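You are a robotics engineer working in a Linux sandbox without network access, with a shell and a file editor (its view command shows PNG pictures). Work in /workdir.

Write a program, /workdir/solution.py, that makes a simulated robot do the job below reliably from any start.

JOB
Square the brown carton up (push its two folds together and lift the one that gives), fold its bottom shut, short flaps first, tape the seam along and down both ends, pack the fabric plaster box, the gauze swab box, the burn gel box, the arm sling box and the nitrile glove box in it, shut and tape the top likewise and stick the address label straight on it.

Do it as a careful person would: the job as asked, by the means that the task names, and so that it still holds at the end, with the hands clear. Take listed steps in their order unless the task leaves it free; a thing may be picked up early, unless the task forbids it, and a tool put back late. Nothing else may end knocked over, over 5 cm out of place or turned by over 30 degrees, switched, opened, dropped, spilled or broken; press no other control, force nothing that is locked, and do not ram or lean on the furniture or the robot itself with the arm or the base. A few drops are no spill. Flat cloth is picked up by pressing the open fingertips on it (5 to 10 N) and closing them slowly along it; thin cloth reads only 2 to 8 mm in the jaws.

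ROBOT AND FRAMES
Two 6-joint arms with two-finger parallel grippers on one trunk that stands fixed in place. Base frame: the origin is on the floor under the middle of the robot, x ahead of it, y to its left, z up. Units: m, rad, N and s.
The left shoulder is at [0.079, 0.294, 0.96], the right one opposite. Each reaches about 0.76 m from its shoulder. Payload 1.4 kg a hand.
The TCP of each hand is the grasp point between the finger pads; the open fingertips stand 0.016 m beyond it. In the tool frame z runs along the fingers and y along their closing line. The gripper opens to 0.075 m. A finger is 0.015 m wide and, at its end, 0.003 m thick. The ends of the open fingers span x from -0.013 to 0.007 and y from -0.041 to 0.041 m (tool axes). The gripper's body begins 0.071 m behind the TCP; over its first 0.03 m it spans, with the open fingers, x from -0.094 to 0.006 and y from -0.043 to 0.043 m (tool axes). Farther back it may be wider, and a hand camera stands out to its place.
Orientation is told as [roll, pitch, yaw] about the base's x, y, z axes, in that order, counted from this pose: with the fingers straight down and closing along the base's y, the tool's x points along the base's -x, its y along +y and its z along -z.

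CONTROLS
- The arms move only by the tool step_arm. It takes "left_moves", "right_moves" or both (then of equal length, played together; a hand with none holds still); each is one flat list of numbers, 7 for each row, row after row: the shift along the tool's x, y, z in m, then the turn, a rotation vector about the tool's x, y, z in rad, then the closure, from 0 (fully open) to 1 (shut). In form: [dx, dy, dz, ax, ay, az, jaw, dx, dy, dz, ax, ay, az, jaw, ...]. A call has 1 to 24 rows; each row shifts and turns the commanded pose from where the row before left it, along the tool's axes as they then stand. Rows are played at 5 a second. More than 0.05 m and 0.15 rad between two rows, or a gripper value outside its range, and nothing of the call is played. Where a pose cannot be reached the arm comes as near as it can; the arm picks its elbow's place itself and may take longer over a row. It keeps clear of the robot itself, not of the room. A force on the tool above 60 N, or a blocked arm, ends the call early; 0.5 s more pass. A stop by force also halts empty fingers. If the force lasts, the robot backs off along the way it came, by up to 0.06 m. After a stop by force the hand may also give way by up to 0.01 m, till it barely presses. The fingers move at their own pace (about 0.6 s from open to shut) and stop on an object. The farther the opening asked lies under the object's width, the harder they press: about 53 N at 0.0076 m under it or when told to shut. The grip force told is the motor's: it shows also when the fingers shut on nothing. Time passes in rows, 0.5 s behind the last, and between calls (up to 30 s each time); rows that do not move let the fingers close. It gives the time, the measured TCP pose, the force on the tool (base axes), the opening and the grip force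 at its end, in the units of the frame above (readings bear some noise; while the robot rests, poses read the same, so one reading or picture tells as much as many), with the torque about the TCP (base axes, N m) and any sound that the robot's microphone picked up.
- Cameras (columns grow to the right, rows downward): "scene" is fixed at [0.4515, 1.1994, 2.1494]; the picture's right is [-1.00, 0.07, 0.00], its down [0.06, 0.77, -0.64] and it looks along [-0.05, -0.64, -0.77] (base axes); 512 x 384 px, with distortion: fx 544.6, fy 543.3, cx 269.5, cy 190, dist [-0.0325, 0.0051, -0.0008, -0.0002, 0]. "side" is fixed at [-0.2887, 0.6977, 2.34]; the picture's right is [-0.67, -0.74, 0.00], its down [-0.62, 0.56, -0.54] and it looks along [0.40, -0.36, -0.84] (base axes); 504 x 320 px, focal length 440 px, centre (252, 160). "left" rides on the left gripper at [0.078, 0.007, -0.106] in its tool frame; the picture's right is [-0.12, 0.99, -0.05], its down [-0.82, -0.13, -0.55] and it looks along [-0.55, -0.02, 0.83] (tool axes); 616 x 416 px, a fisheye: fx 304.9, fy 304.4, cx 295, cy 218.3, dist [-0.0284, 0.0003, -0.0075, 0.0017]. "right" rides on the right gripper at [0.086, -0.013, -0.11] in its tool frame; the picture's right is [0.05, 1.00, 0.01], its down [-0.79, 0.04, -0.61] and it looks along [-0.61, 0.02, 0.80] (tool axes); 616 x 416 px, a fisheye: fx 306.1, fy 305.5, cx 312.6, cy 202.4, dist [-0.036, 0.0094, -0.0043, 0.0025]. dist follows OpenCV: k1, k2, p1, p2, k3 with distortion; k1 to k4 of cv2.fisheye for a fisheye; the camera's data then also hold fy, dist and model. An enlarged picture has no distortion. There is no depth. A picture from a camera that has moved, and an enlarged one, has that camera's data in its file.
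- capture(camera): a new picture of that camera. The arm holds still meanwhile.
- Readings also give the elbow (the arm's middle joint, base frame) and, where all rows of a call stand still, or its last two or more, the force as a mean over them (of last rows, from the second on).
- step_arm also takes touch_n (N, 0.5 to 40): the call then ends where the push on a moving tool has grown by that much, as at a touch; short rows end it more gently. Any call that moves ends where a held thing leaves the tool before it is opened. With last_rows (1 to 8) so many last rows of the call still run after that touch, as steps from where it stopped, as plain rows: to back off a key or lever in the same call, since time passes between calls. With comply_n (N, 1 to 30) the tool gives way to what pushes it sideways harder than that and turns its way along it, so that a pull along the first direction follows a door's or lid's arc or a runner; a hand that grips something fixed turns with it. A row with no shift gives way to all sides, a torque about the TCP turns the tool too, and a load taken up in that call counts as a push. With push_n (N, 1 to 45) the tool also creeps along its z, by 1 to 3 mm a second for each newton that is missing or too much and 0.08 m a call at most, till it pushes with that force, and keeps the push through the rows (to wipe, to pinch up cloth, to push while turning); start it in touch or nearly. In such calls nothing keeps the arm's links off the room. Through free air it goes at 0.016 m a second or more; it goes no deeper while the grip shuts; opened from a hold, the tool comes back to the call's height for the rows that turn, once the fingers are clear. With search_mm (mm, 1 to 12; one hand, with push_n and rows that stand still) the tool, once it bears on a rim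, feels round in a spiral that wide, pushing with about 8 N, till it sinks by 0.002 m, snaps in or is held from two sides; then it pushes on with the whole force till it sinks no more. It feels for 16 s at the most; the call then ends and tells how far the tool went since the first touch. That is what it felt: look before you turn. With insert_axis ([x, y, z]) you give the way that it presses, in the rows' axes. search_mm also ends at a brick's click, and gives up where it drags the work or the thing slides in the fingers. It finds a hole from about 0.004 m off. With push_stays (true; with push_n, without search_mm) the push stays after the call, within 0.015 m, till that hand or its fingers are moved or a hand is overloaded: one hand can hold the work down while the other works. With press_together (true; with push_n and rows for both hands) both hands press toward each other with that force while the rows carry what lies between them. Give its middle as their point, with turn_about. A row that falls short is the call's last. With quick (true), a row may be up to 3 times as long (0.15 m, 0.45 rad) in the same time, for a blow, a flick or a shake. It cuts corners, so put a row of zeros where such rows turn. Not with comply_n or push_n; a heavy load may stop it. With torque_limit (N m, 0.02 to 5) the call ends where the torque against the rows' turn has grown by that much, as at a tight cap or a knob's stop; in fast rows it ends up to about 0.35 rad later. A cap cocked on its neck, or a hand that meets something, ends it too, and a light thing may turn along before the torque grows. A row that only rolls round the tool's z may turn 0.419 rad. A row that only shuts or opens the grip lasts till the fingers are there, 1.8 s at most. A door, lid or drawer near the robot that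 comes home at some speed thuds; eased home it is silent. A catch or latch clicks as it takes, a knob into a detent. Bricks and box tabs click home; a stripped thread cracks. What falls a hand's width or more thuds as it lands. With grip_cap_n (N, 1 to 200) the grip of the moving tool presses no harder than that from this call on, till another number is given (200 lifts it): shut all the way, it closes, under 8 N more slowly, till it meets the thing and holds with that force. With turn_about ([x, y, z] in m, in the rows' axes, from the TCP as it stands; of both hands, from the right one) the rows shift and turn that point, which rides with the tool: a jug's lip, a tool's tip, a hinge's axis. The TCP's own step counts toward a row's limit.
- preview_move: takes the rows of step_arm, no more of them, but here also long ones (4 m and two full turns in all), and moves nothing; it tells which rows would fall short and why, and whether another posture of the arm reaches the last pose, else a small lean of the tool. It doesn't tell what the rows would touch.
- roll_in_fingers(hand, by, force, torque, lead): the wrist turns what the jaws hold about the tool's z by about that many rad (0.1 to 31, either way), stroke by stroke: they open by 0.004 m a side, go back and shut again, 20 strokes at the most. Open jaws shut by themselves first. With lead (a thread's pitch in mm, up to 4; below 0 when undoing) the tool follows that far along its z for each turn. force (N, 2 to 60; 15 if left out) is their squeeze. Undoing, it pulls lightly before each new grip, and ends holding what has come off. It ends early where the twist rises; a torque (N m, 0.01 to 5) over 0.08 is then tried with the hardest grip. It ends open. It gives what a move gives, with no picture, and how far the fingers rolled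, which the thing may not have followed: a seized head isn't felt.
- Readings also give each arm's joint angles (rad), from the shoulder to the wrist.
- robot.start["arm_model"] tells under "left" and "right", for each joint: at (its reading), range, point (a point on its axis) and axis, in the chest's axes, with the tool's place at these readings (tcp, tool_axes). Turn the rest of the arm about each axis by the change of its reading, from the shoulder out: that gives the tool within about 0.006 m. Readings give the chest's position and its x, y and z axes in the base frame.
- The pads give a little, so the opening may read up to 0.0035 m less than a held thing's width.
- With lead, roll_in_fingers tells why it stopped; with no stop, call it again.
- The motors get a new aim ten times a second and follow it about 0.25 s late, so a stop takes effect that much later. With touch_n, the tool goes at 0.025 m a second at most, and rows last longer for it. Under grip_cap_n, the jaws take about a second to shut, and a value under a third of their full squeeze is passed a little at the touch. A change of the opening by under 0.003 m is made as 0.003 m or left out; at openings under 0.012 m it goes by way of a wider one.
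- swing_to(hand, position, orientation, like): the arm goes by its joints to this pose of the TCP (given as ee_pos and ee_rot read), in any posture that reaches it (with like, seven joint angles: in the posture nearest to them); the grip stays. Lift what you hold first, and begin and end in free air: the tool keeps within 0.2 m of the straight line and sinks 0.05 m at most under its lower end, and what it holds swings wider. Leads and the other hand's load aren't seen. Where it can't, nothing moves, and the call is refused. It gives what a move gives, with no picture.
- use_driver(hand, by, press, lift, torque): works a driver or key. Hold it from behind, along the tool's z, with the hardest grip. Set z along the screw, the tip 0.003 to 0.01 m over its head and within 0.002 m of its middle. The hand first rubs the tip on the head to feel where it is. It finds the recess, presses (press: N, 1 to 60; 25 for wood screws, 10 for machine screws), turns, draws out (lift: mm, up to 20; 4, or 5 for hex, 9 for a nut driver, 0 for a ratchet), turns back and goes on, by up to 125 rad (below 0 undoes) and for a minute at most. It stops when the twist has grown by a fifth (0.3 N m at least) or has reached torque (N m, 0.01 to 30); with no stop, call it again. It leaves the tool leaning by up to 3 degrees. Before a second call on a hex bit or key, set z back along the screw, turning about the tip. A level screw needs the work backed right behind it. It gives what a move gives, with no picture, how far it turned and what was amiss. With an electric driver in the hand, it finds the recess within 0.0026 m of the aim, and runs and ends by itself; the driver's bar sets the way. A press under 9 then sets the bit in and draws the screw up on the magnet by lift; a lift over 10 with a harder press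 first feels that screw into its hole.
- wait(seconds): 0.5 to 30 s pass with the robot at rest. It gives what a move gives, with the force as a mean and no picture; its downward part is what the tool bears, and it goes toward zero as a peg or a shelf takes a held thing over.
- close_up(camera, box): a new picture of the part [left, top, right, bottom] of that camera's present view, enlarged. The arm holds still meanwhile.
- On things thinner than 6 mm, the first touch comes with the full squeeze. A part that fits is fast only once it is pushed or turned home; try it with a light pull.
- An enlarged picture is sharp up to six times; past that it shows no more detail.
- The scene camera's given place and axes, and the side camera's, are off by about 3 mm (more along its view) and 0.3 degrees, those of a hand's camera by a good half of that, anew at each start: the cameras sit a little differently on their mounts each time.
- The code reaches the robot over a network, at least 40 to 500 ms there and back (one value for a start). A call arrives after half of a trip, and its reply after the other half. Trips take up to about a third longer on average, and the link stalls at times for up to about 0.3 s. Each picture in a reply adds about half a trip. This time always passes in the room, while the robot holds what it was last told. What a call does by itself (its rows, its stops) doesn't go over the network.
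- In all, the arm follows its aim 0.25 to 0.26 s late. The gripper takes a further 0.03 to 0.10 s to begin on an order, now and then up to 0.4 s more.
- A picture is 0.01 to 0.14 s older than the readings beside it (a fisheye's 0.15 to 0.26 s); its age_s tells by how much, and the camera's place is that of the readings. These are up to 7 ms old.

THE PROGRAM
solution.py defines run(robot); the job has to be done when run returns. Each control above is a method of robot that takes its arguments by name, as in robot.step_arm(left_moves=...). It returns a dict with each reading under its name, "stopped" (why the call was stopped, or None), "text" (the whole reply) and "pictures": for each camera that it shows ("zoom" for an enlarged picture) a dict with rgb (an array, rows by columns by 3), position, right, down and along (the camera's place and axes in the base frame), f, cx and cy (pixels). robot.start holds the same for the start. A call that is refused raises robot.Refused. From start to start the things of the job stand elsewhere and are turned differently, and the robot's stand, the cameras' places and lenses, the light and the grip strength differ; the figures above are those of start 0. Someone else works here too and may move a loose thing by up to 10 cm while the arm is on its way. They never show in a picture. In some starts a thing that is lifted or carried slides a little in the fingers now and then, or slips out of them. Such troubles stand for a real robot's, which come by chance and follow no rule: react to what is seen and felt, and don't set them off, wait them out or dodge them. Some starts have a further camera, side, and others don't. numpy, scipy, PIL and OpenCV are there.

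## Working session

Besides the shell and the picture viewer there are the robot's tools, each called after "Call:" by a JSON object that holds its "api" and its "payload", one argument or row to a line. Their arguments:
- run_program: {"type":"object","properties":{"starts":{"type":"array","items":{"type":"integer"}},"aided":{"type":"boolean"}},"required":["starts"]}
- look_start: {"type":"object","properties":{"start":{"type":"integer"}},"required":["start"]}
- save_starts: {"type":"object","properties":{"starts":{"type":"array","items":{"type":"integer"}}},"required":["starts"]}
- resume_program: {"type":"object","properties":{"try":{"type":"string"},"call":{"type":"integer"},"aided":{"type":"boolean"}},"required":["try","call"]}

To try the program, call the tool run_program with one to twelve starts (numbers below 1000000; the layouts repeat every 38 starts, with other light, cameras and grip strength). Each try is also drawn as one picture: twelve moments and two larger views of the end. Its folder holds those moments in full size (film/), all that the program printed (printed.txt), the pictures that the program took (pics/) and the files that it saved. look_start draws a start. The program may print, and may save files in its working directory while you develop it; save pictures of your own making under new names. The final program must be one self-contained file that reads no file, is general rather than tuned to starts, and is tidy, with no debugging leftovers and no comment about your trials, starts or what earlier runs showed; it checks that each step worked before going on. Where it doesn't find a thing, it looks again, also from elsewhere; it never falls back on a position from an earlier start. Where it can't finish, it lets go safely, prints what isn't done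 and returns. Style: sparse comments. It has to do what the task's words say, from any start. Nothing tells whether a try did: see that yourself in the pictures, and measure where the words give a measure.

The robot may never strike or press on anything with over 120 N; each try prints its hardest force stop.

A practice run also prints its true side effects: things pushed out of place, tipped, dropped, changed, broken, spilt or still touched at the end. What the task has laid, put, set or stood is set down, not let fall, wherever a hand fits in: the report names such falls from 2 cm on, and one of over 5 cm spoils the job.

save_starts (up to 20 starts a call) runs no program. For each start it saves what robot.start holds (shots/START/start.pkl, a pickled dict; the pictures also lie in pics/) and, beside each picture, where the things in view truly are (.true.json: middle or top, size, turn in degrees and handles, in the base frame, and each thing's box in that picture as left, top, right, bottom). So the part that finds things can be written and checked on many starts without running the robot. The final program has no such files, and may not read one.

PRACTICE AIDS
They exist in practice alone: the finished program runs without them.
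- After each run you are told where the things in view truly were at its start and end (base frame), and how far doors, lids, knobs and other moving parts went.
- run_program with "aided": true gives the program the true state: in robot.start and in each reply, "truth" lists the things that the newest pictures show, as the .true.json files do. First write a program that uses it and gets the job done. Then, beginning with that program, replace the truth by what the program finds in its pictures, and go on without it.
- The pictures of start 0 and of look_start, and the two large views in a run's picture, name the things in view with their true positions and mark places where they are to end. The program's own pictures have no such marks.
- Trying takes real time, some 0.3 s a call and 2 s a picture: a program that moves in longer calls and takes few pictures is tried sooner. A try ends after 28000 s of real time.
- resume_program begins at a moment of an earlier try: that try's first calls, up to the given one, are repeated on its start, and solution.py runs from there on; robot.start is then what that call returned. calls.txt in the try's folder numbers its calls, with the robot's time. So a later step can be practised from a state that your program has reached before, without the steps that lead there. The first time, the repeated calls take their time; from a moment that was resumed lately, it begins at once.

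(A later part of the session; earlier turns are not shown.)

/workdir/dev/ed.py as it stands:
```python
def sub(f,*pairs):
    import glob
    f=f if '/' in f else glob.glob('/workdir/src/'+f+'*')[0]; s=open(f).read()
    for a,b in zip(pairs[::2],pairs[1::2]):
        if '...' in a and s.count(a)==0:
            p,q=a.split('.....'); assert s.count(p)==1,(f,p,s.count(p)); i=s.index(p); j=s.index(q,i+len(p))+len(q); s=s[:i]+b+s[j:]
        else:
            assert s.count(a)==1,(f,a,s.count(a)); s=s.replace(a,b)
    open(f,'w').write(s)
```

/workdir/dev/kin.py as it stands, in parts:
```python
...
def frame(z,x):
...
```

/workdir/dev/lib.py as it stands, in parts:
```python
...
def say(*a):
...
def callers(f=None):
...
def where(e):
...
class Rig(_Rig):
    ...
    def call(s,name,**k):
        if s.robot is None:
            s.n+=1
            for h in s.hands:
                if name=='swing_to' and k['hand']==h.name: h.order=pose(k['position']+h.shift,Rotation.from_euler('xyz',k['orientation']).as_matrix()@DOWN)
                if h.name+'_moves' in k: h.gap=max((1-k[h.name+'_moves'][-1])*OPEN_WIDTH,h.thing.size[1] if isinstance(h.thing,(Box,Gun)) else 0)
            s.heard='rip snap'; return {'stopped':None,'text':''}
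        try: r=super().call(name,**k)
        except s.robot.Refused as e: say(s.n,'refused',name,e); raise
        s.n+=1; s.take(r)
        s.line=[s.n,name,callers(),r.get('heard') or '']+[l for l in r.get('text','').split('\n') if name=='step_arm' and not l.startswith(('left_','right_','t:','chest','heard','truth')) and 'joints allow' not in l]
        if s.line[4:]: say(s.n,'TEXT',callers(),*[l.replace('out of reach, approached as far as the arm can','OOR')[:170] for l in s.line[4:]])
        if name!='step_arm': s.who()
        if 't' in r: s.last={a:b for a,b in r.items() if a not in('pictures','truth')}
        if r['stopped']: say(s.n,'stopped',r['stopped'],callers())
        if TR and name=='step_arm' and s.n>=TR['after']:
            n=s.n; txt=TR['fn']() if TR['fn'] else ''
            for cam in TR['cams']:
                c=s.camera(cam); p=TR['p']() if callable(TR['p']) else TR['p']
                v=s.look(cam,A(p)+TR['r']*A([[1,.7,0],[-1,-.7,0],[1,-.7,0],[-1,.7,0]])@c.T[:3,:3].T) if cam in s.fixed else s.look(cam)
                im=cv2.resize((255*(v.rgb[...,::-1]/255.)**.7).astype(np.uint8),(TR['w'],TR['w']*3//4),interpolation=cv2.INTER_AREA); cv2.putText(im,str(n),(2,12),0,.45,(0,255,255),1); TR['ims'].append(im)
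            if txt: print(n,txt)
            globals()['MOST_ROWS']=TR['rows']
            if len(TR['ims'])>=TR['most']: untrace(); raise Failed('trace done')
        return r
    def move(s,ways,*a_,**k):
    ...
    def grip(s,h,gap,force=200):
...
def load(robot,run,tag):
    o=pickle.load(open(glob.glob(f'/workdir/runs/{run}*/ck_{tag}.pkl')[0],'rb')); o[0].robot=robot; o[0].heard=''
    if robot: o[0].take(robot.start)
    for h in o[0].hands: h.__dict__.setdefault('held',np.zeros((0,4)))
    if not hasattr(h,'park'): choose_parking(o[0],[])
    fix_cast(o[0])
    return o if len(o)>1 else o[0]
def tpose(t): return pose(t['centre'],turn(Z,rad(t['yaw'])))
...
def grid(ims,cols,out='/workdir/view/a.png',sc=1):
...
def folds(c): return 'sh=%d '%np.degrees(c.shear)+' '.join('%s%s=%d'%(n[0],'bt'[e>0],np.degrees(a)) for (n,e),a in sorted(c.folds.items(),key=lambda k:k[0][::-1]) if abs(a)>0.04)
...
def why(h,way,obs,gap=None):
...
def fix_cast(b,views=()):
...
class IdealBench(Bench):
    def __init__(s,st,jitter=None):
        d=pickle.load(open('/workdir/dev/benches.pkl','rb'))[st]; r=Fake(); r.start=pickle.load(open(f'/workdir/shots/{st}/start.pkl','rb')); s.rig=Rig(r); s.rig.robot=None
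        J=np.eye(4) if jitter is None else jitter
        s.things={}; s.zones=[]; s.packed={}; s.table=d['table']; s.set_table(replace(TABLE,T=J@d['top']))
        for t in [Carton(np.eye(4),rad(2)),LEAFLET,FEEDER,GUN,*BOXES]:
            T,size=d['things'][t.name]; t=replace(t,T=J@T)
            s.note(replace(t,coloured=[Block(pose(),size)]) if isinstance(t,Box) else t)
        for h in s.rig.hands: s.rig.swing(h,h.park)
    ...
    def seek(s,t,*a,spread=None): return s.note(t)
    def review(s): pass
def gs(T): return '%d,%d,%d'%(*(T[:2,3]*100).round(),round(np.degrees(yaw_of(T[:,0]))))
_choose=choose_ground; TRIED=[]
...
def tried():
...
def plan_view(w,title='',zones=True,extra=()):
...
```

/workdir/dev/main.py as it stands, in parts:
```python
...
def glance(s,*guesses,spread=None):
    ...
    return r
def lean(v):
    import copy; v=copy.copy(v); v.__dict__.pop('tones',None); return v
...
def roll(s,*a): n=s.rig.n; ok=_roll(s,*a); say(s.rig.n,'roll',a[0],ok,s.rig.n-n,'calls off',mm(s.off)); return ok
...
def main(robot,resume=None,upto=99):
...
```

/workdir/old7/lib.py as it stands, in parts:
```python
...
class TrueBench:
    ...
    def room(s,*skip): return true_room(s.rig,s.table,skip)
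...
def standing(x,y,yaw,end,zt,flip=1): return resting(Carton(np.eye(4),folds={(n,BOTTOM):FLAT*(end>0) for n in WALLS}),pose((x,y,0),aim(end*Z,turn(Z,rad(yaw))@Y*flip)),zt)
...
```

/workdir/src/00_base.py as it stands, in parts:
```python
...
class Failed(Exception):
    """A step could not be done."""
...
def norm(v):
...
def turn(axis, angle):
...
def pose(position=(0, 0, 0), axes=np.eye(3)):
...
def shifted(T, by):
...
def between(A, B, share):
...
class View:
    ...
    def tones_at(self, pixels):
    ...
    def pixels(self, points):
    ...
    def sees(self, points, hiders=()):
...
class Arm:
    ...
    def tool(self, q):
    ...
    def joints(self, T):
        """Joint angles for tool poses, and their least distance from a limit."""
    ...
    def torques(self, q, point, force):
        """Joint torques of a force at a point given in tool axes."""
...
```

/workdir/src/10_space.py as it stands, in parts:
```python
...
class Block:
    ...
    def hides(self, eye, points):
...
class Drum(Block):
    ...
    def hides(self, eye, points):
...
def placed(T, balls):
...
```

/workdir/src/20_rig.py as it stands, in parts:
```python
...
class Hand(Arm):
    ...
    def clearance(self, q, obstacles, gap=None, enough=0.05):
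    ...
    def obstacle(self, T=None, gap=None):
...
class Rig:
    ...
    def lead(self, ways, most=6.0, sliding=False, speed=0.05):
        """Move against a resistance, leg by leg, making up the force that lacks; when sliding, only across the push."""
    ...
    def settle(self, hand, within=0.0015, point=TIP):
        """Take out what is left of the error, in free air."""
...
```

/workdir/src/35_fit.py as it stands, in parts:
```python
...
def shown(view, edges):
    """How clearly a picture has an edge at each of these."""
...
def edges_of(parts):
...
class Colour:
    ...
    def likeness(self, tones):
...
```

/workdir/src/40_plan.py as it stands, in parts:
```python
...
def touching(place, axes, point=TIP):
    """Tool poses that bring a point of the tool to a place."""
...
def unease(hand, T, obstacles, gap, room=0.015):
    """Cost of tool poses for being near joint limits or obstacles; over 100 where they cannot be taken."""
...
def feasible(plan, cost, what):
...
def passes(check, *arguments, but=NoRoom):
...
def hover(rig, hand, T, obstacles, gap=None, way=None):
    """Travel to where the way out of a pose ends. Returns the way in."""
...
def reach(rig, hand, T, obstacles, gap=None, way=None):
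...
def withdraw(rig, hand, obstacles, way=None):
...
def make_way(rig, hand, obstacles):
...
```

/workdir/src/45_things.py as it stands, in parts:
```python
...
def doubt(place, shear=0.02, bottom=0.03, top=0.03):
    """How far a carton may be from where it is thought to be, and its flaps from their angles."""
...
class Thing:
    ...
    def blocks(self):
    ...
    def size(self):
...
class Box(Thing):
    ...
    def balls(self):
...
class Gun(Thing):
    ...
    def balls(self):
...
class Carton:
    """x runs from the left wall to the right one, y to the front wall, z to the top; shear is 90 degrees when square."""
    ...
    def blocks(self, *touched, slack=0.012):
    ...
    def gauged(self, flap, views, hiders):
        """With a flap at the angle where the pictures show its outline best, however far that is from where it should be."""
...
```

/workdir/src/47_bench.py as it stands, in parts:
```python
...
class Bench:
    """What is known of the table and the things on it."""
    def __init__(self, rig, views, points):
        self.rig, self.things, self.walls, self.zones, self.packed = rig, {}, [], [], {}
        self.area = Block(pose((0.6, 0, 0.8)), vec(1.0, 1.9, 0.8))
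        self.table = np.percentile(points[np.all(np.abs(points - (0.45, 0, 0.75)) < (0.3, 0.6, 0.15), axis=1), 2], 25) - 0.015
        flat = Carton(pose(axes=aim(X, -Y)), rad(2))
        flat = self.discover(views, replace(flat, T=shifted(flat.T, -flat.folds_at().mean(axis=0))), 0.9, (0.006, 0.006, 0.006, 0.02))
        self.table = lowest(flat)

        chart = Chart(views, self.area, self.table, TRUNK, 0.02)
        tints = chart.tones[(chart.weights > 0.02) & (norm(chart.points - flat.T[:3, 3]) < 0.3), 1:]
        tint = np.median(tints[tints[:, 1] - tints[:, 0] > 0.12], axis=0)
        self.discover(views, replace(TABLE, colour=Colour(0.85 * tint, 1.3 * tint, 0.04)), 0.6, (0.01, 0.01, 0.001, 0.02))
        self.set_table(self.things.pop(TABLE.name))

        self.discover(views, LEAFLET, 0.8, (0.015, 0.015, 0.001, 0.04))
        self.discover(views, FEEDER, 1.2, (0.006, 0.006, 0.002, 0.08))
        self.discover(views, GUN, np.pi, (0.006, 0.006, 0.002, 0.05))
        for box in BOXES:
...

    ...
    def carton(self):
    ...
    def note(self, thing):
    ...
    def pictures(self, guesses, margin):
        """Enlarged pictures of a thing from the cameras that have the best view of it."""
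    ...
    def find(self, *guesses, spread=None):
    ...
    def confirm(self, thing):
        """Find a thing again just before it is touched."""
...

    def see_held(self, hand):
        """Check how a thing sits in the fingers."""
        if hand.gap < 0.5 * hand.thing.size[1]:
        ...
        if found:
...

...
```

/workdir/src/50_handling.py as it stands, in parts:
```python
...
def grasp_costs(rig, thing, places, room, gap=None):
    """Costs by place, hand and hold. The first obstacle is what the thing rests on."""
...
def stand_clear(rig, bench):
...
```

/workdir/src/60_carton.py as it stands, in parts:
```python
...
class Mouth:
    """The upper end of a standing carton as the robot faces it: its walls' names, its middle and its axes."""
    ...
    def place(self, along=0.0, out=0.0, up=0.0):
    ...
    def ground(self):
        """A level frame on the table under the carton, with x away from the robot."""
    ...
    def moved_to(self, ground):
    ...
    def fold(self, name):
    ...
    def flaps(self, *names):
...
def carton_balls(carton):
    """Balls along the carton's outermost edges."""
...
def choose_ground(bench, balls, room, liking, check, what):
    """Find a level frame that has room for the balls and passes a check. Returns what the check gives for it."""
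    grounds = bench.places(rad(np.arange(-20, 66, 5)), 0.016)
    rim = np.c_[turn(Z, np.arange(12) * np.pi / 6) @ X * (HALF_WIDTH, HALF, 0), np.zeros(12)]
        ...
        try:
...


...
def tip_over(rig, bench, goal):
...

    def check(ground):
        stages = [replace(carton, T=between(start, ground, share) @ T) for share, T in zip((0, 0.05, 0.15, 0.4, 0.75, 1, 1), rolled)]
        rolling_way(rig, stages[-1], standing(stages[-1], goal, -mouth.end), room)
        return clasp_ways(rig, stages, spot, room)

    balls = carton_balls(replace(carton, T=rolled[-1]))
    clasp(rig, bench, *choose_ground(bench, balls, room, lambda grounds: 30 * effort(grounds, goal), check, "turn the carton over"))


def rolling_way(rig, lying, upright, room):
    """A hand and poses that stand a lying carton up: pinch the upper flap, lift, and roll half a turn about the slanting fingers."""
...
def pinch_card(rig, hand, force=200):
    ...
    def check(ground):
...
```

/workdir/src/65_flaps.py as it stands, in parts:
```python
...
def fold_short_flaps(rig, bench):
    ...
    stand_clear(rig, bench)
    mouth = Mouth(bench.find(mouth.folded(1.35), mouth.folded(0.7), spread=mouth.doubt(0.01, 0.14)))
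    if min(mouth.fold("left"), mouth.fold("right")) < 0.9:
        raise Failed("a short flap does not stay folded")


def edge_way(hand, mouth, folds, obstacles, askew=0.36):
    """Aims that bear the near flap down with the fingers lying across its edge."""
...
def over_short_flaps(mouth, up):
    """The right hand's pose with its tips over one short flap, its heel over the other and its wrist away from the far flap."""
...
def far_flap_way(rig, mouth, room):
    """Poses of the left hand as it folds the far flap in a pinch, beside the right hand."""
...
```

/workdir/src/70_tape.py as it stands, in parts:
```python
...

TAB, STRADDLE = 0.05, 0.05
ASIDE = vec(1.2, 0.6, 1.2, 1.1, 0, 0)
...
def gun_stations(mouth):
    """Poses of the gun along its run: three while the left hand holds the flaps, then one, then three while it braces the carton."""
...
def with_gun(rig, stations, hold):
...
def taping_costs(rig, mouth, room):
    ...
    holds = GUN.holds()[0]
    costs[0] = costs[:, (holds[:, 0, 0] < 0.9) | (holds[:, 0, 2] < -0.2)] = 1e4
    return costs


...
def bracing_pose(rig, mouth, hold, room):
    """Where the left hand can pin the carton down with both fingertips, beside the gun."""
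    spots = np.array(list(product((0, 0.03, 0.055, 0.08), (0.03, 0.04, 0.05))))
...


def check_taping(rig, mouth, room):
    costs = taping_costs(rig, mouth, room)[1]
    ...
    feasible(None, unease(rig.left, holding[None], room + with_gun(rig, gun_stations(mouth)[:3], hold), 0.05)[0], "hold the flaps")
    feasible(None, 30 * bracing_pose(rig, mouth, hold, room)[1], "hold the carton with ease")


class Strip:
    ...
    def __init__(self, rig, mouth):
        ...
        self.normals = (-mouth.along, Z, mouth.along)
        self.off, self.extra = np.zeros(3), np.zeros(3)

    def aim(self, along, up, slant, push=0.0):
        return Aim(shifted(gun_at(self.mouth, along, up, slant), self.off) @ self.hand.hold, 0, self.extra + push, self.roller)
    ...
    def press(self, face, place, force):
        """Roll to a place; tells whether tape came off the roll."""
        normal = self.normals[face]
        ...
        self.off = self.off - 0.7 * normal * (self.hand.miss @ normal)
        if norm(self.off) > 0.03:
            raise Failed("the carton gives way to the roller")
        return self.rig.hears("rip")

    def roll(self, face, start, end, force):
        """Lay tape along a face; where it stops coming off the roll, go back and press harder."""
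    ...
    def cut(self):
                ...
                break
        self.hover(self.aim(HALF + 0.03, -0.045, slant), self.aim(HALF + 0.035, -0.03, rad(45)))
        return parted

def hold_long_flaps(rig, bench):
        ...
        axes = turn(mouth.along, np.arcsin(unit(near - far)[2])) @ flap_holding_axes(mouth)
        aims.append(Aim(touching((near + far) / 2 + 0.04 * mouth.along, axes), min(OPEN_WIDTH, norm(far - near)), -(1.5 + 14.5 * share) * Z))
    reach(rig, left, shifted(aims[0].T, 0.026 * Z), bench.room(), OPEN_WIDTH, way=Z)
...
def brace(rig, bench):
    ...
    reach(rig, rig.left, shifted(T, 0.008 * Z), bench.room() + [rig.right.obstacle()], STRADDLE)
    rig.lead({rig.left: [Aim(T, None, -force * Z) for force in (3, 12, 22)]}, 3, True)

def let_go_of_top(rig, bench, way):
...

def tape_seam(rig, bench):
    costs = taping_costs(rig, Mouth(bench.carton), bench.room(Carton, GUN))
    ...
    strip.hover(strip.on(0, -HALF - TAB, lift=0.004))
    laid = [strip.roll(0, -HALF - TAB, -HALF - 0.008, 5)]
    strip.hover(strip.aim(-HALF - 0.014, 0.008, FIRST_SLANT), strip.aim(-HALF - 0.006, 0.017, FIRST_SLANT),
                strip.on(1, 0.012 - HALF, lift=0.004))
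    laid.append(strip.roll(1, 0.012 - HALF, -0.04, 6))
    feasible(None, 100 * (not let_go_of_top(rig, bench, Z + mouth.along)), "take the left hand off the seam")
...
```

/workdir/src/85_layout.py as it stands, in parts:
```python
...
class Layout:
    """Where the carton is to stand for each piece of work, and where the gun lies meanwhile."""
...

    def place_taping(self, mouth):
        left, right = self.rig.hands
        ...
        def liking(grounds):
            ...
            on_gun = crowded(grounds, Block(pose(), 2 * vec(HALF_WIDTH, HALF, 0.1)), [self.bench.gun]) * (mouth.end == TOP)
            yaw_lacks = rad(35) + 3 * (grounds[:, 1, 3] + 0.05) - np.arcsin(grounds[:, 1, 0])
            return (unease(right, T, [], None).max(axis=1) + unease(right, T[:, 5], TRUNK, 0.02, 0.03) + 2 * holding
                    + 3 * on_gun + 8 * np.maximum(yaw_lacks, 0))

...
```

```bash
cd /workdir; cat > dev/t1.py <<'E'
from ed import *
sub('45','''        score = -P[0].....        best = folds''','''        score = -3 * np.minimum(np.abs(folds - expected) / 0.3, 1)
        for view in views:
            eye, others = view.T[:3, 3], edges_of(rest)
            others = others[view.sees(others[:, :3], rest + hiders)]
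            alone = view.sees(face, hiders) & ~np.any([panel.hides(eye, 2 * face - eye) for panel in rest], axis=0)
            score += ((BROWN.likeness(view.tones_at(view.pixels(face))) ** 0.5 - 0.45) * alone).sum(axis=1)
            score += ((shown(view, outline) - 0.6) * view.sees(outline[..., :3], rest + hiders)).sum(axis=1)
            if len(others):
                score -= np.array([panel.hides(eye, others[:, :3]) for panel in panels]) @ (shown(view, others) - 0.6) / 2
        best = folds''')
sub('47','''    def see_held(''','''    def gauge(self, flaps):
        """Measure the angles of some of the carton's flaps."""
        views = self.pictures([self.carton, replace(self.carton, folds={})], 0.015)
        for flap in flaps:
            self.note(self.carton.gauged(flap, views, self.others(Carton) + TRUNK))
        return [self.carton.folds.get(flap, 0.0) for flap in flaps]

    def see_held(''','''        self.rig, self.things, self.walls, self.zones, self.packed = rig, {}, [], [], {}''','''        self.rig, self.things, self.walls, self.zones, self.packed, self.taped = rig, {}, [], [], {}, set()''')
sub('65','''    mouth = Mouth(bench.find(mouth.folded(1.35), mouth.folded(0.7), spread=mouth.doubt(0.01, 0.14)))
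    if min(mouth.fold("left"), mouth.fold("right")) < 0.9:''','''    bench.find(mouth.folded(1.35), mouth.folded(0.7), spread=mouth.doubt(0.01, 0.14))
    if min(bench.gauge(mouth.flaps("left", "right"))) < 0.65:''',
'''def fold_long_flaps(.....does not stay folded")
''','''def fold_near_flap(rig, bench, way):
    """The left hand bears the far flap down on the short flaps, so that they let the near flap pass."""
    left, right = rig.hands
    mouth = Mouth(bench.carton)
    plan = right, mouth, NEAR_FOLDS, bench.room(Carton) + [left.obstacle()]
    aims = edge_way(*plan) if passes(edge_way, *plan) else edge_way(*plan, 0.6)
    aims += aims[-1:]
    reach(rig, right, shifted(aims[0].T, 0.012 * Z), bench.room(), 0, way=Z)
    rig.go(left, *[Aim(T, 0, -5 * Z) for T in way], speed=0.05, spin=0.3)
    holds = [way[-1]] * 4 + [between(way[-1], way[0], 0.5)] + [way[0]] * len(aims)
    rig.lead({right: aims, left: [Aim(T, 0, -4 * Z - goal.push * (0.6, 0.6, 0)) for T, goal in zip(holds, aims)]}, 3)
    rig.go(left, way[0])
    rig.call("wait", seconds=4)
    rig.go(right, *[goal.T for goal in aims[:3:-1]], shifted(aims[4].T, 0.03 * Z), speed=0.05)
    folded = bench.note(mouth.folded(FLAT, 0.85, 0.8))
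    make_way(rig, right, bench.room() + mouth.carton.blocks())
    bench.note(bench.glance(folded, spread=mouth.doubt(0.006, 0.1)) or folded)
    return bench.gauge(mouth.flaps(mouth.near))[0] > 0.45


def fold_long_flaps(rig, bench, ground):
    """The right hand keeps the short flaps down till the far flap has passed over them. Then the carton is drawn to a level frame."""
    left, right = rig.hands
    mouth = Mouth(bench.carton)
    way = far_flap_way(rig, mouth, bench.room(Carton))
    hover(rig, left, way[0], bench.room(), 0.05)
    bench.confirm(mouth.carton)
    reach(rig, left, way[0], bench.room(), 0.05)
    pinch_card(rig, left)
    if max(mouth.fold(mouth.near), mouth.fold(mouth.far)) < 0.5:
        reach(rig, right, over_short_flaps(mouth, 0.035), bench.room(), 0, way=Z)
        rig.go(right, Aim(over_short_flaps(mouth, -0.007), 0, -1.5 * Z), speed=0.04)
    rig.go(left, *[Aim(T, 0, -3 * Z) for T in way[1:4]], speed=0.05, spin=0.3)
    begun = bench.note(mouth.folded(FLAT, mouth.fold(mouth.near), 0.8))
    withdraw(rig, right, bench.room(), way=Z)
    bench.note(bench.glance(begun, spread=mouth.doubt(0.005, 0.08)) or begun)
    if mouth.fold(mouth.near) < 0.45 and not any(fold_near_flap(rig, bench, way[3:]) for _ in range(2)):
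        raise Failed("the near flap does not stay folded")

    mouth = Mouth(bench.carton)
    drag = between(mouth.ground(), ground, np.linspace(0.2, 1, 5)) @ inv(mouth.ground()) @ left.T
    rig.go(left, *drag[left.joints(drag)[1] > 0.02], speed=0.06, spin=0.3)
    rig.settle(left, 0.003)
    rig.grip(left, 0.025)
    mouth = Mouth(mouth.moved_to(ground))
    bench.note(mouth.folded(1.45, 0.85, 0.58 * FAR_FOLDS[len(way) - 1]))
    withdraw(rig, left, bench.room())
    stand_clear(rig, bench)
    bench.find(bench.carton, spread=mouth.doubt(0.009, 0.14))
    if min(bench.gauge(mouth.flaps(mouth.near, mouth.far))) < 0.35:
        raise Failed("a long flap does not stay folded")
''')
sub('70','''TAB, STRADDLE = 0.05, 0.05''','''TAB, STRADDLE, PIN = 0.05, 0.06, 16.0''',
'''    spots = np.array(list(product((0, 0.03.....cost.min()

''','''    spots = np.array(list(product((0, 0.03, 0.055, 0.075), (0.03, 0.04, 0.05))))
    axes = (turn(Z, np.arange(40) * np.pi / 20)[:, None] @ DOWN @ turn(Y, rad(vec(-39, -30, -20, 0, 20, 30, 38)))).reshape(-1, 3, 3)
    T = np.vstack([touching(mouth.place(*spot, 0.002), axes) for spot in spots])
    left, stations, out = rig.left, gun_stations(mouth)[4:], np.repeat(spots[:, 1], len(axes))
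    cost = unease(left, T, room + TRUNK + with_gun(rig, stations, hold) + mouth.carton.blocks(*mouth.flaps()), STRADDLE, 0.025)
    cost += 20 * (out - 0.03) + 100 * (out + STRADDLE / 2 * np.abs(T[:, :3, 1] @ mouth.out) > 0.072)

    # The robot keeps the arms' ordered postures apart, and under load these are nearer each other than the true ones.
    q = left.joints(T[cost < 100])[0] + left.torques(left.joints(T[cost.argmin()])[0], TIP, -PIN * Z) / STIFFNESS
    raised = [rig.right.obstacle(shifted(station, 0.045 * Z) @ hold, GUN.size[1]) for station in stations]
    cost[cost < 100] += 5 * (1 - left.clearance(q, raised, STRADDLE, 0.04) / 0.04) ** 2
    return feasible(T[cost.argmin()], cost.min(), "hold the carton"), cost.min()

''',
'''        if norm(self.off) > 0.03:
            raise Failed("the carton gives way to the roller")
''','''        if norm(self.off) > 0.03:
            raise Failed("the carton gives way to the roller")
        if abs(self.hand.miss @ np.cross(normal, self.mouth.out)) > 0.01:
            self.hover(self.on(face, place + 0.003, lift=0.003))
''','''        """Roll to a place; tells whether tape came off the roll."""''','''        """Roll to a place, easing off if caught on an edge. Tells whether tape came off the roll."""''',
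'''        self.hover(self.aim(HALF + 0.03, -0.045, slant), self.aim(HALF + 0.035, -0.03, rad(45)))
''','''        self.extra = np.zeros(3)
        self.rig.move({self.hand: [self.aim(HALF + 0.022, -TAB, slant)], self.rig.left: [self.rig.left.goal.T]})
''','-(1.5 + 14.5 * share) * Z','-PIN * (0.1 + 0.9 * share) * Z','(3, 12, 22)','(3, PIN)',
'''def tape_seam(rig, bench):''','''def lay_strip(rig, bench):''',
'''    laid = [strip.roll(0, -HALF - TAB, -HALF - 0.008, 5)]
''','''    if not strip.roll(0, -HALF - TAB, -HALF - 0.008, 5):
        raise Failed("the tape does not take")
''','    laid.append(strip.roll(1, 0.012 - HALF, -0.04, 6))','    laid = [strip.roll(1, 0.012 - HALF, -0.04, 6)]',
'''strip.on(2, HALF + 0.01, lift=0.006)).....along the seam")
''','''strip.on(2, HALF + 0.014, lift=0.004))
    brace(rig, bench)
    laid += [strip.roll(2, HALF + 0.014, HALF + TAB, 5), strip.cut()]
    if all(laid):
        bench.taped.add(mouth.end)
    let_go_of_top(rig, bench, Z + mouth.out)
    withdraw(rig, rig.right, bench.room(), way=Z + 0.6 * mouth.along)


def tape_seam(rig, bench):
    mouth = Mouth(bench.carton)
    if mouth.end not in bench.taped:
        lay_strip(rig, bench)
        lay(rig, bench, rig.right, bench.gun.T)
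    bench.find(bench.carton)
    if min(bench.gauge(mouth.flaps(mouth.near, mouth.far))) < 1.2:
        bench.taped.discard(mouth.end)
    if mouth.end not in bench.taped:
        raise Failed("the tape did not take all along the seam")
''')
sub('85','rad(35) + 3 * (grounds[:, 1, 3] + 0.05)','rad(55) + 2 * (grounds[:, 1, 3] + 0.05)')
sub('60','np.arange(-20, 66, 5)','np.arange(-20, 71, 5)')
sub('./lib.py',"s.packed={}; s.table","s.packed={}; s.taped=set(); s.table","    def review(s): pass","    def review(s): pass\n    def gauge(s,fl): return [s.carton.folds.get(f,0) for f in fl]",
"    fix_cast(o[0])","    fix_cast(o[0])\n    if len(o)>1: o[1].__dict__.setdefault('taped',set())","and 'joints allow' not in l]","and 'joints allow' not in l and not l.startswith('stops so')]")
sub('./main.py','def lean(v):','''_gauge=Bench.gauge
def gauge(s,fl):
    b=s.rig; b.fresh=[]; KEEP[0]=1; r=_gauge(s,fl); KEEP[0]=0
    say(b.n,'GAUGE',callers().split('<')[0],*['%s%s=%d(%s)'%(n[0],'bt'[e>0],np.degrees(a),*[round(t['now']) for k,t in b.T.items() if k.startswith(n) and k.endswith('flap') and ('top' in k)==(e>0)] or '?') for (n,e),a in zip(fl,r)]); return r
Bench.gauge=gauge
def lean(v):''')
E
dev/py t1.py; cat > dev/t2.py <<'E'
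from lib import *
def one(st):
  w=IdealBench(st); b=w.rig; res=''
  try:
    lay_=Layout(b,w)
    for end in (BOTTOM,TOP):
        m=Mouth(standing(Carton(pose()).folded(BOTTOM, **dict.fromkeys(WALLS, FLAT * (end == TOP))), lay_.taping[end], end)); w.note(m.folded(FLAT,.85,.65))
        w.note(replace(w.gun,T=lay_.rest))
        for x in w.boxes: w.things.pop(x.name)
        out=[]
        def mv(ways,*a,**kw):
            Rig.move(b,ways,*a,**kw)
            if 'cut' in callers(): b.heard=''
            if b.left.goal.push.any():
                B=[h.balls(h.joints(h.order)[0]) for h in b.hands]; D=cdist(B[0][:,:3],B[1][:,:3])-B[0][:,3:]-B[1][:,3]
                out.append((callers(),round(D[:,np.r_[0:2*len(FINGER)+len(PALM),-14:0]].min()*1000),round(np.abs(b.left.joints(b.left.order)[0]-b.left.q).max()*100)))
        b.move=mv; lay_strip(b,w); lay(b,w,b.right,w.gun.T); k=[i for i,o in enumerate(out) if 'brace' in o[0]][-1]
        res+=' | %s > %s hold %d brace %d press %d cut %d lag %d cost %.1f'%(gs(lay_.folding[end]),gs(lay_.taping[end]),min(o[1] for o in out[:k-1]),out[k][1],out[k+1][1],min(o[1] for o in out if 'cut' in o[0]),max(o[2] for o in out),bracing_pose(b,Mouth(w.carton),GUN.holds()[0][0],lay_.fixed)[1])
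  except Failed as e: res+=' FAIL '+where(e)+' '+tried()
  print(st,res,flush=True)
from multiprocessing import Pool
with Pool(2) as p: p.map(one,eval(sys.argv[1]),1)
E
time dev/py t2.py '[0,7,22,33,5,19,8,35,24,30]'
```

```text
0  | 44,0,35 > 44,0,60 hold 45 brace 35 press 48 cut 30 lag 22 cost 1.3 | 46,-5,30 > 46,-9,45 hold 68 brace 28 press 37 cut 34 lag 26 cost 2.9
7  | 44,-17,10 > 44,-9,50 hold 49 brace 23 press 37 cut 27 lag 24 cost 3.1 | 44,-21,10 > 43,-14,40 hold 67 brace 28 press 40 cut 41 lag 26 cost 3.1
22  | 43,-13,20 > 43,-6,55 hold 46 brace 54 press 58 cut 42 lag 21 cost 1.1 | 43,-14,20 > 43,-13,40 hold 66 brace 36 press 43 cut 41 lag 27 cost 3.1
33  | 43,-9,20 > 41,-9,50 hold 46 brace 45 press 54 cut 44 lag 21 cost 1.8 | 43,-13,15 > 41,-13,40 hold 60 brace 27 press 33 cut 34 lag 26 cost 2.7
19  FAIL choose_ground:75<place:29<place_taping:51<__init__:20 bracing_pose:57 x54 [38,-8,15 36,-16,10 36,-11,5] check_taping:62 x4 [32,-17,-5 32,-14,-5 30,-21,-10] check_taping:65 x2 [40,-6,30 40,-11,30]
5  | 38,-1,40 > 40,-13,60 hold 49 brace 77 press 86 cut 65 lag 22 cost 0.9 | 40,-8,30 > 43,-14,40 hold 67 brace 28 press 40 cut 41 lag 26 cost 3.1
35  FAIL choose_ground:75<place:29<place_taping:51<__init__:20 bracing_pose:57 x54 [54,5,45 52,0,50 52,10,50] check_taping:65 x6 [51,0,55 51,-5,50 51,2,55]
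8  | 49,-8,25 > 48,-1,60 hold 48 brace 35 press 43 cut 31 lag 24 cost 2.1 | 52,-3,25 > 49,-3,55 hold 65 brace 44 press 50 cut 34 lag 23 cost 2.0
24  | 49,2,30 > 49,2,60 hold 49 brace 21 press 27 cut 15 lag 25 cost 2.9 | 51,-3,25 > 49,-6,50 hold 66 brace 24 press 35 cut 34 lag 26 cost 3.0
30  | 35,-11,25 > 38,-14,60 hold 49 brace 89 press 99 cut 70 lag 22 cost 0.9 | 40,-9,25 > 41,-9,40 hold 57 brace 40 press 47 cut 50 lag 27 cost 3.8
real	1m40.512s
user	3m1.064s
sys	0m1.476s
```

```bash
cd /workdir; cat > dev/t1.py <<'E'
from lib import *
grid([plan_view(IdealBench(s),s) for s in (19,35,18,26,21,5)],3)
E
dev/py t1.py
```

```text
(no output)
```

View /workdir/view/a.png

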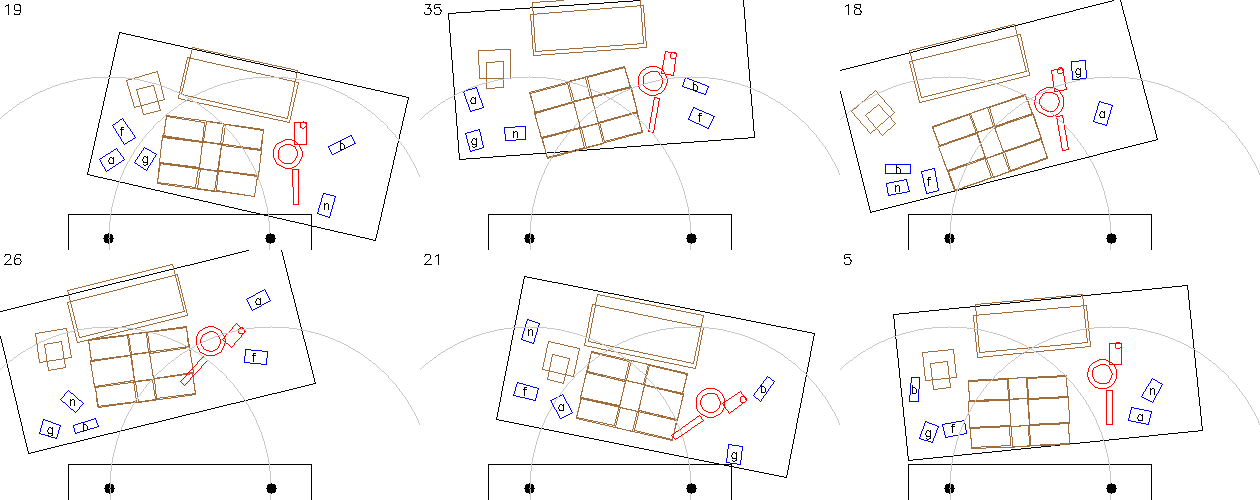

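```bash
cd /workdir; cp dev/t2.py dev/t_tape.py; cat > dev/t2.py <<'E'
from lib import *
w=IdealBench(30); b=w.rig; L,R=b.hands; room=[w.top]; hold0=GUN.holds()[0]
def one(a):
    end,x,y,yaw=a
    m=Mouth(standing(Carton(pose()).folded(BOTTOM, **dict.fromkeys(WALLS, FLAT * (end == TOP))), pose((x,y,w.table),turn(Z,rad(yaw))), end)); m=Mouth(m.folded(FLAT,FLAT,FLAT))
    c=grasp_costs(b, GUN, gun_stations(m), room + [L.obstacle(L.tool(ASIDE))]+m.folded(FLAT,1.2,1.2).blocks(), GUN.size[1]).max(axis=0)[1]-GUN.holds()[1]; out=[]
    for k in (0,6,12):
        try: out.append(' g ' if c[k]>100 else '%3d'%min(999,10*(c[k]+bracing_pose(b,m,hold0[k],room)[1])))
        except NoRoom: out.append(' b ')
    return ''.join(out)
from multiprocessing import Pool
for end in (BOTTOM,TOP):
    for y in (-.14,-.05,.04):
        for x in (.38,.45,.52):
            with Pool(2) as p: print('%2d %.2f %5.2f'%(end,x,y),' |'.join(p.map(one,[(end,x,y,yaw) for yaw in (20,30,40,50,60)])))
E
dev/py t2.py
```

```text
-1 0.38 -0.14  b  b  g  | 85 59 g  | 36 35 g  | g  14 g  | 12 g  g 
-1 0.45 -0.14  b  b  g  | b  b  g  | 60 49 g  | 33 35 g  | 13 g  g 
-1 0.52 -0.14  b  b  b  | b  b  b  | b  b  g  | 51 48 g  | g  53 g 
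-1 0.38 -0.05  b  b  g  | b  b  g  | 78 43 g  | g  12 g  | g  12 g 
-1 0.45 -0.05  b  b  g  | b  b  g  | b 130107 | 33 34 g  | 10 12 g 
-1 0.52 -0.05  b  b  b  | b  b  b  | b  b  b  | 67 51 70 | g  34 g 
-1 0.38  0.04  g  b  g  | g  g  g  | g  g  g  | g  b  b  | g  29 g 
-1 0.45  0.04  g  b  b  | b  b 137 | b  b  b  | b  b  b  | 27 28 41
-1 0.52  0.04  g  b  b  | b  b  b  | b  b 244 | b 159101 | g  40 45
 1 0.38 -0.14  b  g  g  | g  g  g  | g  g  g  | g  g  g  | g  g  g 
 1 0.45 -0.14  b  g  g  | b  g  g  | 43 g  g  | 19 g  g  | g  g  g 
 1 0.52 -0.14  b  b  g  | b  b  g  | b  g  g  | 46 g  g  | g  g  g 
 1 0.38 -0.05  b  g  g  | g  g  g  | g  g  g  | g  g  g  | g  g  g 
 1 0.45 -0.05  b  g  g  | b  g  g  |101 g  g  | 24 g  g  | g  g  g 
 1 0.52 -0.05  b  b  g  | b 236 g  | b  g  g  | 43 g  g  | 28 g  g 
 1 0.38  0.04  g  g  g  | g  g  g  | g  g  g  | g  g  g  | g  g  g 
 1 0.45  0.04  g  g  g  | b  g  g  | b  g  g  | b  g  g  | g  g  g 
 1 0.52  0.04  g 200 g  | b  b  g  | b  g 130 |123 g  g  | g  g  g 
```

```bash
cd /workdir; cat > dev/t2.py <<'E'
from lib import *
w=IdealBench(30); b=w.rig; L,R=b.hands; room=[w.top]; hold0=GUN.holds()[0]
def mo(end,x,y,yaw):
    m=Mouth(standing(Carton(pose()).folded(BOTTOM, **dict.fromkeys(WALLS, FLAT * (end == TOP))), pose((x,y,w.table),turn(Z,rad(yaw))), end)); return Mouth(m.folded(FLAT,FLAT,FLAT))
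def one(a):
    m=mo(*a)
    c=grasp_costs(b, GUN, gun_stations(m), room + [L.obstacle(L.tool(ASIDE))], GUN.size[1]).max(axis=0)[1]-GUN.holds()[1]; out=[]
    for k in (4,0,2,8):
        try: out.append(' g ' if c[k]>100 else '%3d'%min(999,10*(c[k]+bracing_pose(b,m,hold0[k],room)[1])))
        except NoRoom: out.append(' b ')
    return ''.join(out)
from multiprocessing import Pool
for y in (-.26,-.2,-.14,-.08):
    for x in (.34,.38,.42):
        with Pool(2) as p: print('%.2f %5.2f'%(x,y),' |'.join(p.map(one,[(TOP,x,y,yaw) for yaw in (10,20,30,40,50)])))
for a in ((.40,-.08,45),(.38,-.2,40)):
    m=mo(TOP,*a); why(R,gun_stations(m)@hold0[0],room+TRUNK,.021); why(R,gun_stations(m)@hold0[8],room+TRUNK,.021)
E
dev/py t2.py
```

```text
0.34 -0.26  b  b  g  g  | g  g  g  g  | g  g  g  g  | g  g  g  g  | g  g  g  g 
0.38 -0.26  b  b  b  b  | b  b  g  g  | g  g  g  g  | g  g  g  g  | g  g  g  g 
0.42 -0.26  b  b  b  b  | b  b  b  b  | g  b  b  b  | g  b  g  g  | g  g  g  g 
0.34 -0.20  b  b  g  g  | g  g  g  g  | g  g  g  g  | g  g  g  g  | g  g  g  g 
0.38 -0.20  b  b  b  b  | b  b  g  g  | g  g  g  g  | g  g  g  g  | g  g  g  g 
0.42 -0.20  b  b  b  b  | b  b  b  b  | 75 84115201 | g  46 g  g  | g  g  g  g 
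0.34 -0.14  b  b  g  g  | g  g  g  g  | g  g  g  g  | g  g  g  g  | g  g  g  g 
0.38 -0.14  b  b  b  g  |205 b  g  g  | g  g  g  g  | g  g  g  g  | g  g  g  g 
0.42 -0.14  b  b  b  g  | b  b  b  b  | 79106152 b  | 41 39 g  g  | g  g  g  g 
0.34 -0.08  b  b  g  g  | g  g  g  g  | g  g  g  g  | g  g  g  g  | g  g  g  g 
0.38 -0.08  b  b  g  g  | b  b  g  g  | g  g  g  g  | g  g  g  g  | g  g  g  g 
0.42 -0.08  b  b  b  g  | b  b  b  g  |137 b  b  b  | 48 62 g  g  | g  g  g  g 
right z[ 0.7  0.7 -0.2] J5:0.64 o1/b95:85 | z[ 0.7  0.7 -0.2] J5:0.75 o1/b95:89 | z[ 0.7  0.7 -0.2] J3:0.74 o1/b95:88 | z[ 0.8  0.6 -0.1] J5:0.62 o3/b105:19 | z[ 0.8  0.6 -0.1] J5:0.60 o1/b94:4 | z[ 0.8  0.6 -0.1] J4:0.53 o1/b94:-16 | z[ 0.8  0.6 -0.2] J3:0.58 o1/b94:11
right z[ 0.6  0.6 -0.5] J5:0.80 o1/b95:83 | z[ 0.6  0.6 -0.5] J5:0.88 o1/b95:88 | z[ 0.6  0.6 -0.5] J3:1.13 o1/b95:89 | z[ 0.9  0.3 -0.3] J5:0.42 o3/b105:17 | z[ 0.9  0.3 -0.3] J5:0.41 o3/b105:12 | z[ 0.9  0.3 -0.3] J5:0.42 o1/b94:-6 | z[ 0.8  0.4 -0.4] J5:0.72 o1/b94:28
right z[ 0.7  0.6 -0.2] J5:0.41 o1/b95:85 | z[ 0.7  0.6 -0.2] J5:0.48 o1/b95:90 | z[ 0.8  0.6 -0.2] J3:0.64 o1/b95:83 | z[ 0.9  0.5 -0.1] J3:0.41 o3/b89:21 | z[ 0.9  0.5 -0.1] J3:0.38 o1/b94:4 | z[ 0.9  0.5 -0.1] J3:0.31 o1/b94:-30 | z[ 0.8  0.5 -0.2] J3:0.24 o1/b94:-3
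right z[ 0.6  0.6 -0.5] J5:0.65 o1/b95:83 | z[ 0.6  0.6 -0.5] J5:0.70 o1/b95:89 | z[ 0.7  0.5 -0.5] J5:0.98 o1/b95:86 | z[ 0.9  0.2 -0.3] J5:0.36 o3/b105:14 | z[ 0.9  0.2 -0.3] J5:0.35 o3/b105:10 | z[ 0.9  0.2 -0.3] J5:0.35 o1/b94:-6 | z[ 0.8  0.3 -0.4] J3:0.63 o1/b94:28
```

```bash
cd /workdir; cat > dev/t1.py <<'E'
from ed import *
sub('70','''    costs[0] = costs[:, (holds[:, 0, 0] < 0.9) | (holds[:, 0, 2] < -0.2)] = 1e4
    return costs
''','''    costs[0] = costs[:, (holds[:, 0, 0] < 0.9) | (holds[:, 0, 2] < -0.1)] = 1e4
    return costs + 3 * holds[:, 0, 2]
''','''    """Where the left hand can pin the carton down with both fingertips, beside the gun."""''','''    """How the left hand can pin the carton down with both fingertips, beside the gun, and at what cost."""''',
'''    cost[cost < 100] += 5 * (1 - left.clearance(q, raised, STRADDLE, 0.04) / 0.04) ** 2
    return feasible(T[cost.argmin()], cost.min(), "hold the carton"), cost.min()
''','''    tight = 1 - left.clearance(feasible(q, cost.min(), "hold the carton"), raised, STRADDLE, 0.04) / 0.04
    T, cost = T[cost < 100], cost[cost < 100] + 5 * tight ** 2
    return Aim(T[cost.argmin()], None, -PIN * np.interp(tight[cost.argmin()], (0.7, 1.1), (1, 0.65)) * Z), cost.min()
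''','def check_taping(rig, mouth, room):','def check_taping(rig, mouth, room, most):','30 * bracing_pose(rig, mouth, hold, room)[1]','100 / most * bracing_pose(rig, mouth, hold, room)[1]',
'''    T, _ = bracing_pose.....3, True)
''','''    goal, _ = bracing_pose(rig, Mouth(bench.carton), rig.right.hold, bench.room(Carton))
    reach(rig, rig.left, shifted(goal.T, 0.008 * Z), bench.room() + [rig.right.obstacle()], STRADDLE)
    rig.lead({rig.left: [replace(goal, push=-3 * Z), goal]}, 3, True)
''')
sub('85','''        def check(ground):
            check_taping(self.rig, Mouth(mouth.moved_to(ground)), self.fixed)
            return ground

        balls = np.vstack([carton_balls(mouth.carton), *placed(stations[[0, 5]], GUN.balls())])
        return self.place(balls, liking, check, 0.08 if mouth.end == TOP else 0.025)
''','''        def check(ground):
            check_taping(self.rig, Mouth(mouth.moved_to(ground)), self.fixed, most)
            return ground

        balls = np.vstack([carton_balls(mouth.carton), *placed(stations[[0, 5]], GUN.balls())])
        try:
            return self.place(balls, liking, check, 0.08 if mouth.end == TOP else 0.025)
        except NoRoom:
            return self.place_taping(feasible(mouth, 10 * most, "tape the carton"), 2 * most)
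''','def place_taping(self, mouth):','def place_taping(self, mouth, most=3.5):','+ 3 * on_gun + 8 * np.maximum(yaw_lacks, 0))','+ 3 * on_gun + 8 * np.maximum(yaw_lacks, 0) + 100 * (yaw_lacks > 0.45))')
E
dev/py t1.py; time dev/py t_tape.py '[19,35,21,30]'
```

```text
35  | 52,-5,20 > 51,0,55 hold 51 brace 44 press 47 cut 50 lag 19 cost 4.8 | 52,-1,25 > 52,-1,55 hold 64 brace 27 press 38 cut 36 lag 22 cost 3.2
19  | 33,-13,25 > 35,-16,55 hold 49 brace 98 press 106 cut 69 lag 24 cost 0.9 | 36,-8,30 > 40,-9,30 hold 59 brace -1 press 12 cut -12 lag 23 cost 14.1
21  | 36,-8,30 > 38,-14,40 hold 43 brace 24 press 35 cut 40 lag 21 cost 3.1 | 38,-9,20 > 40,-13,30 hold 62 brace -5 press 9 cut -10 lag 24 cost 8.2
30  | 35,-11,25 > 38,-14,60 hold 49 brace 89 press 99 cut 70 lag 22 cost 0.9 | 40,-8,25 > 41,-19,40 hold 61 brace 48 press 49 cut 51 lag 17 cost 3.1
real	0m51.276s
user	1m32.097s
sys	0m1.270s
```

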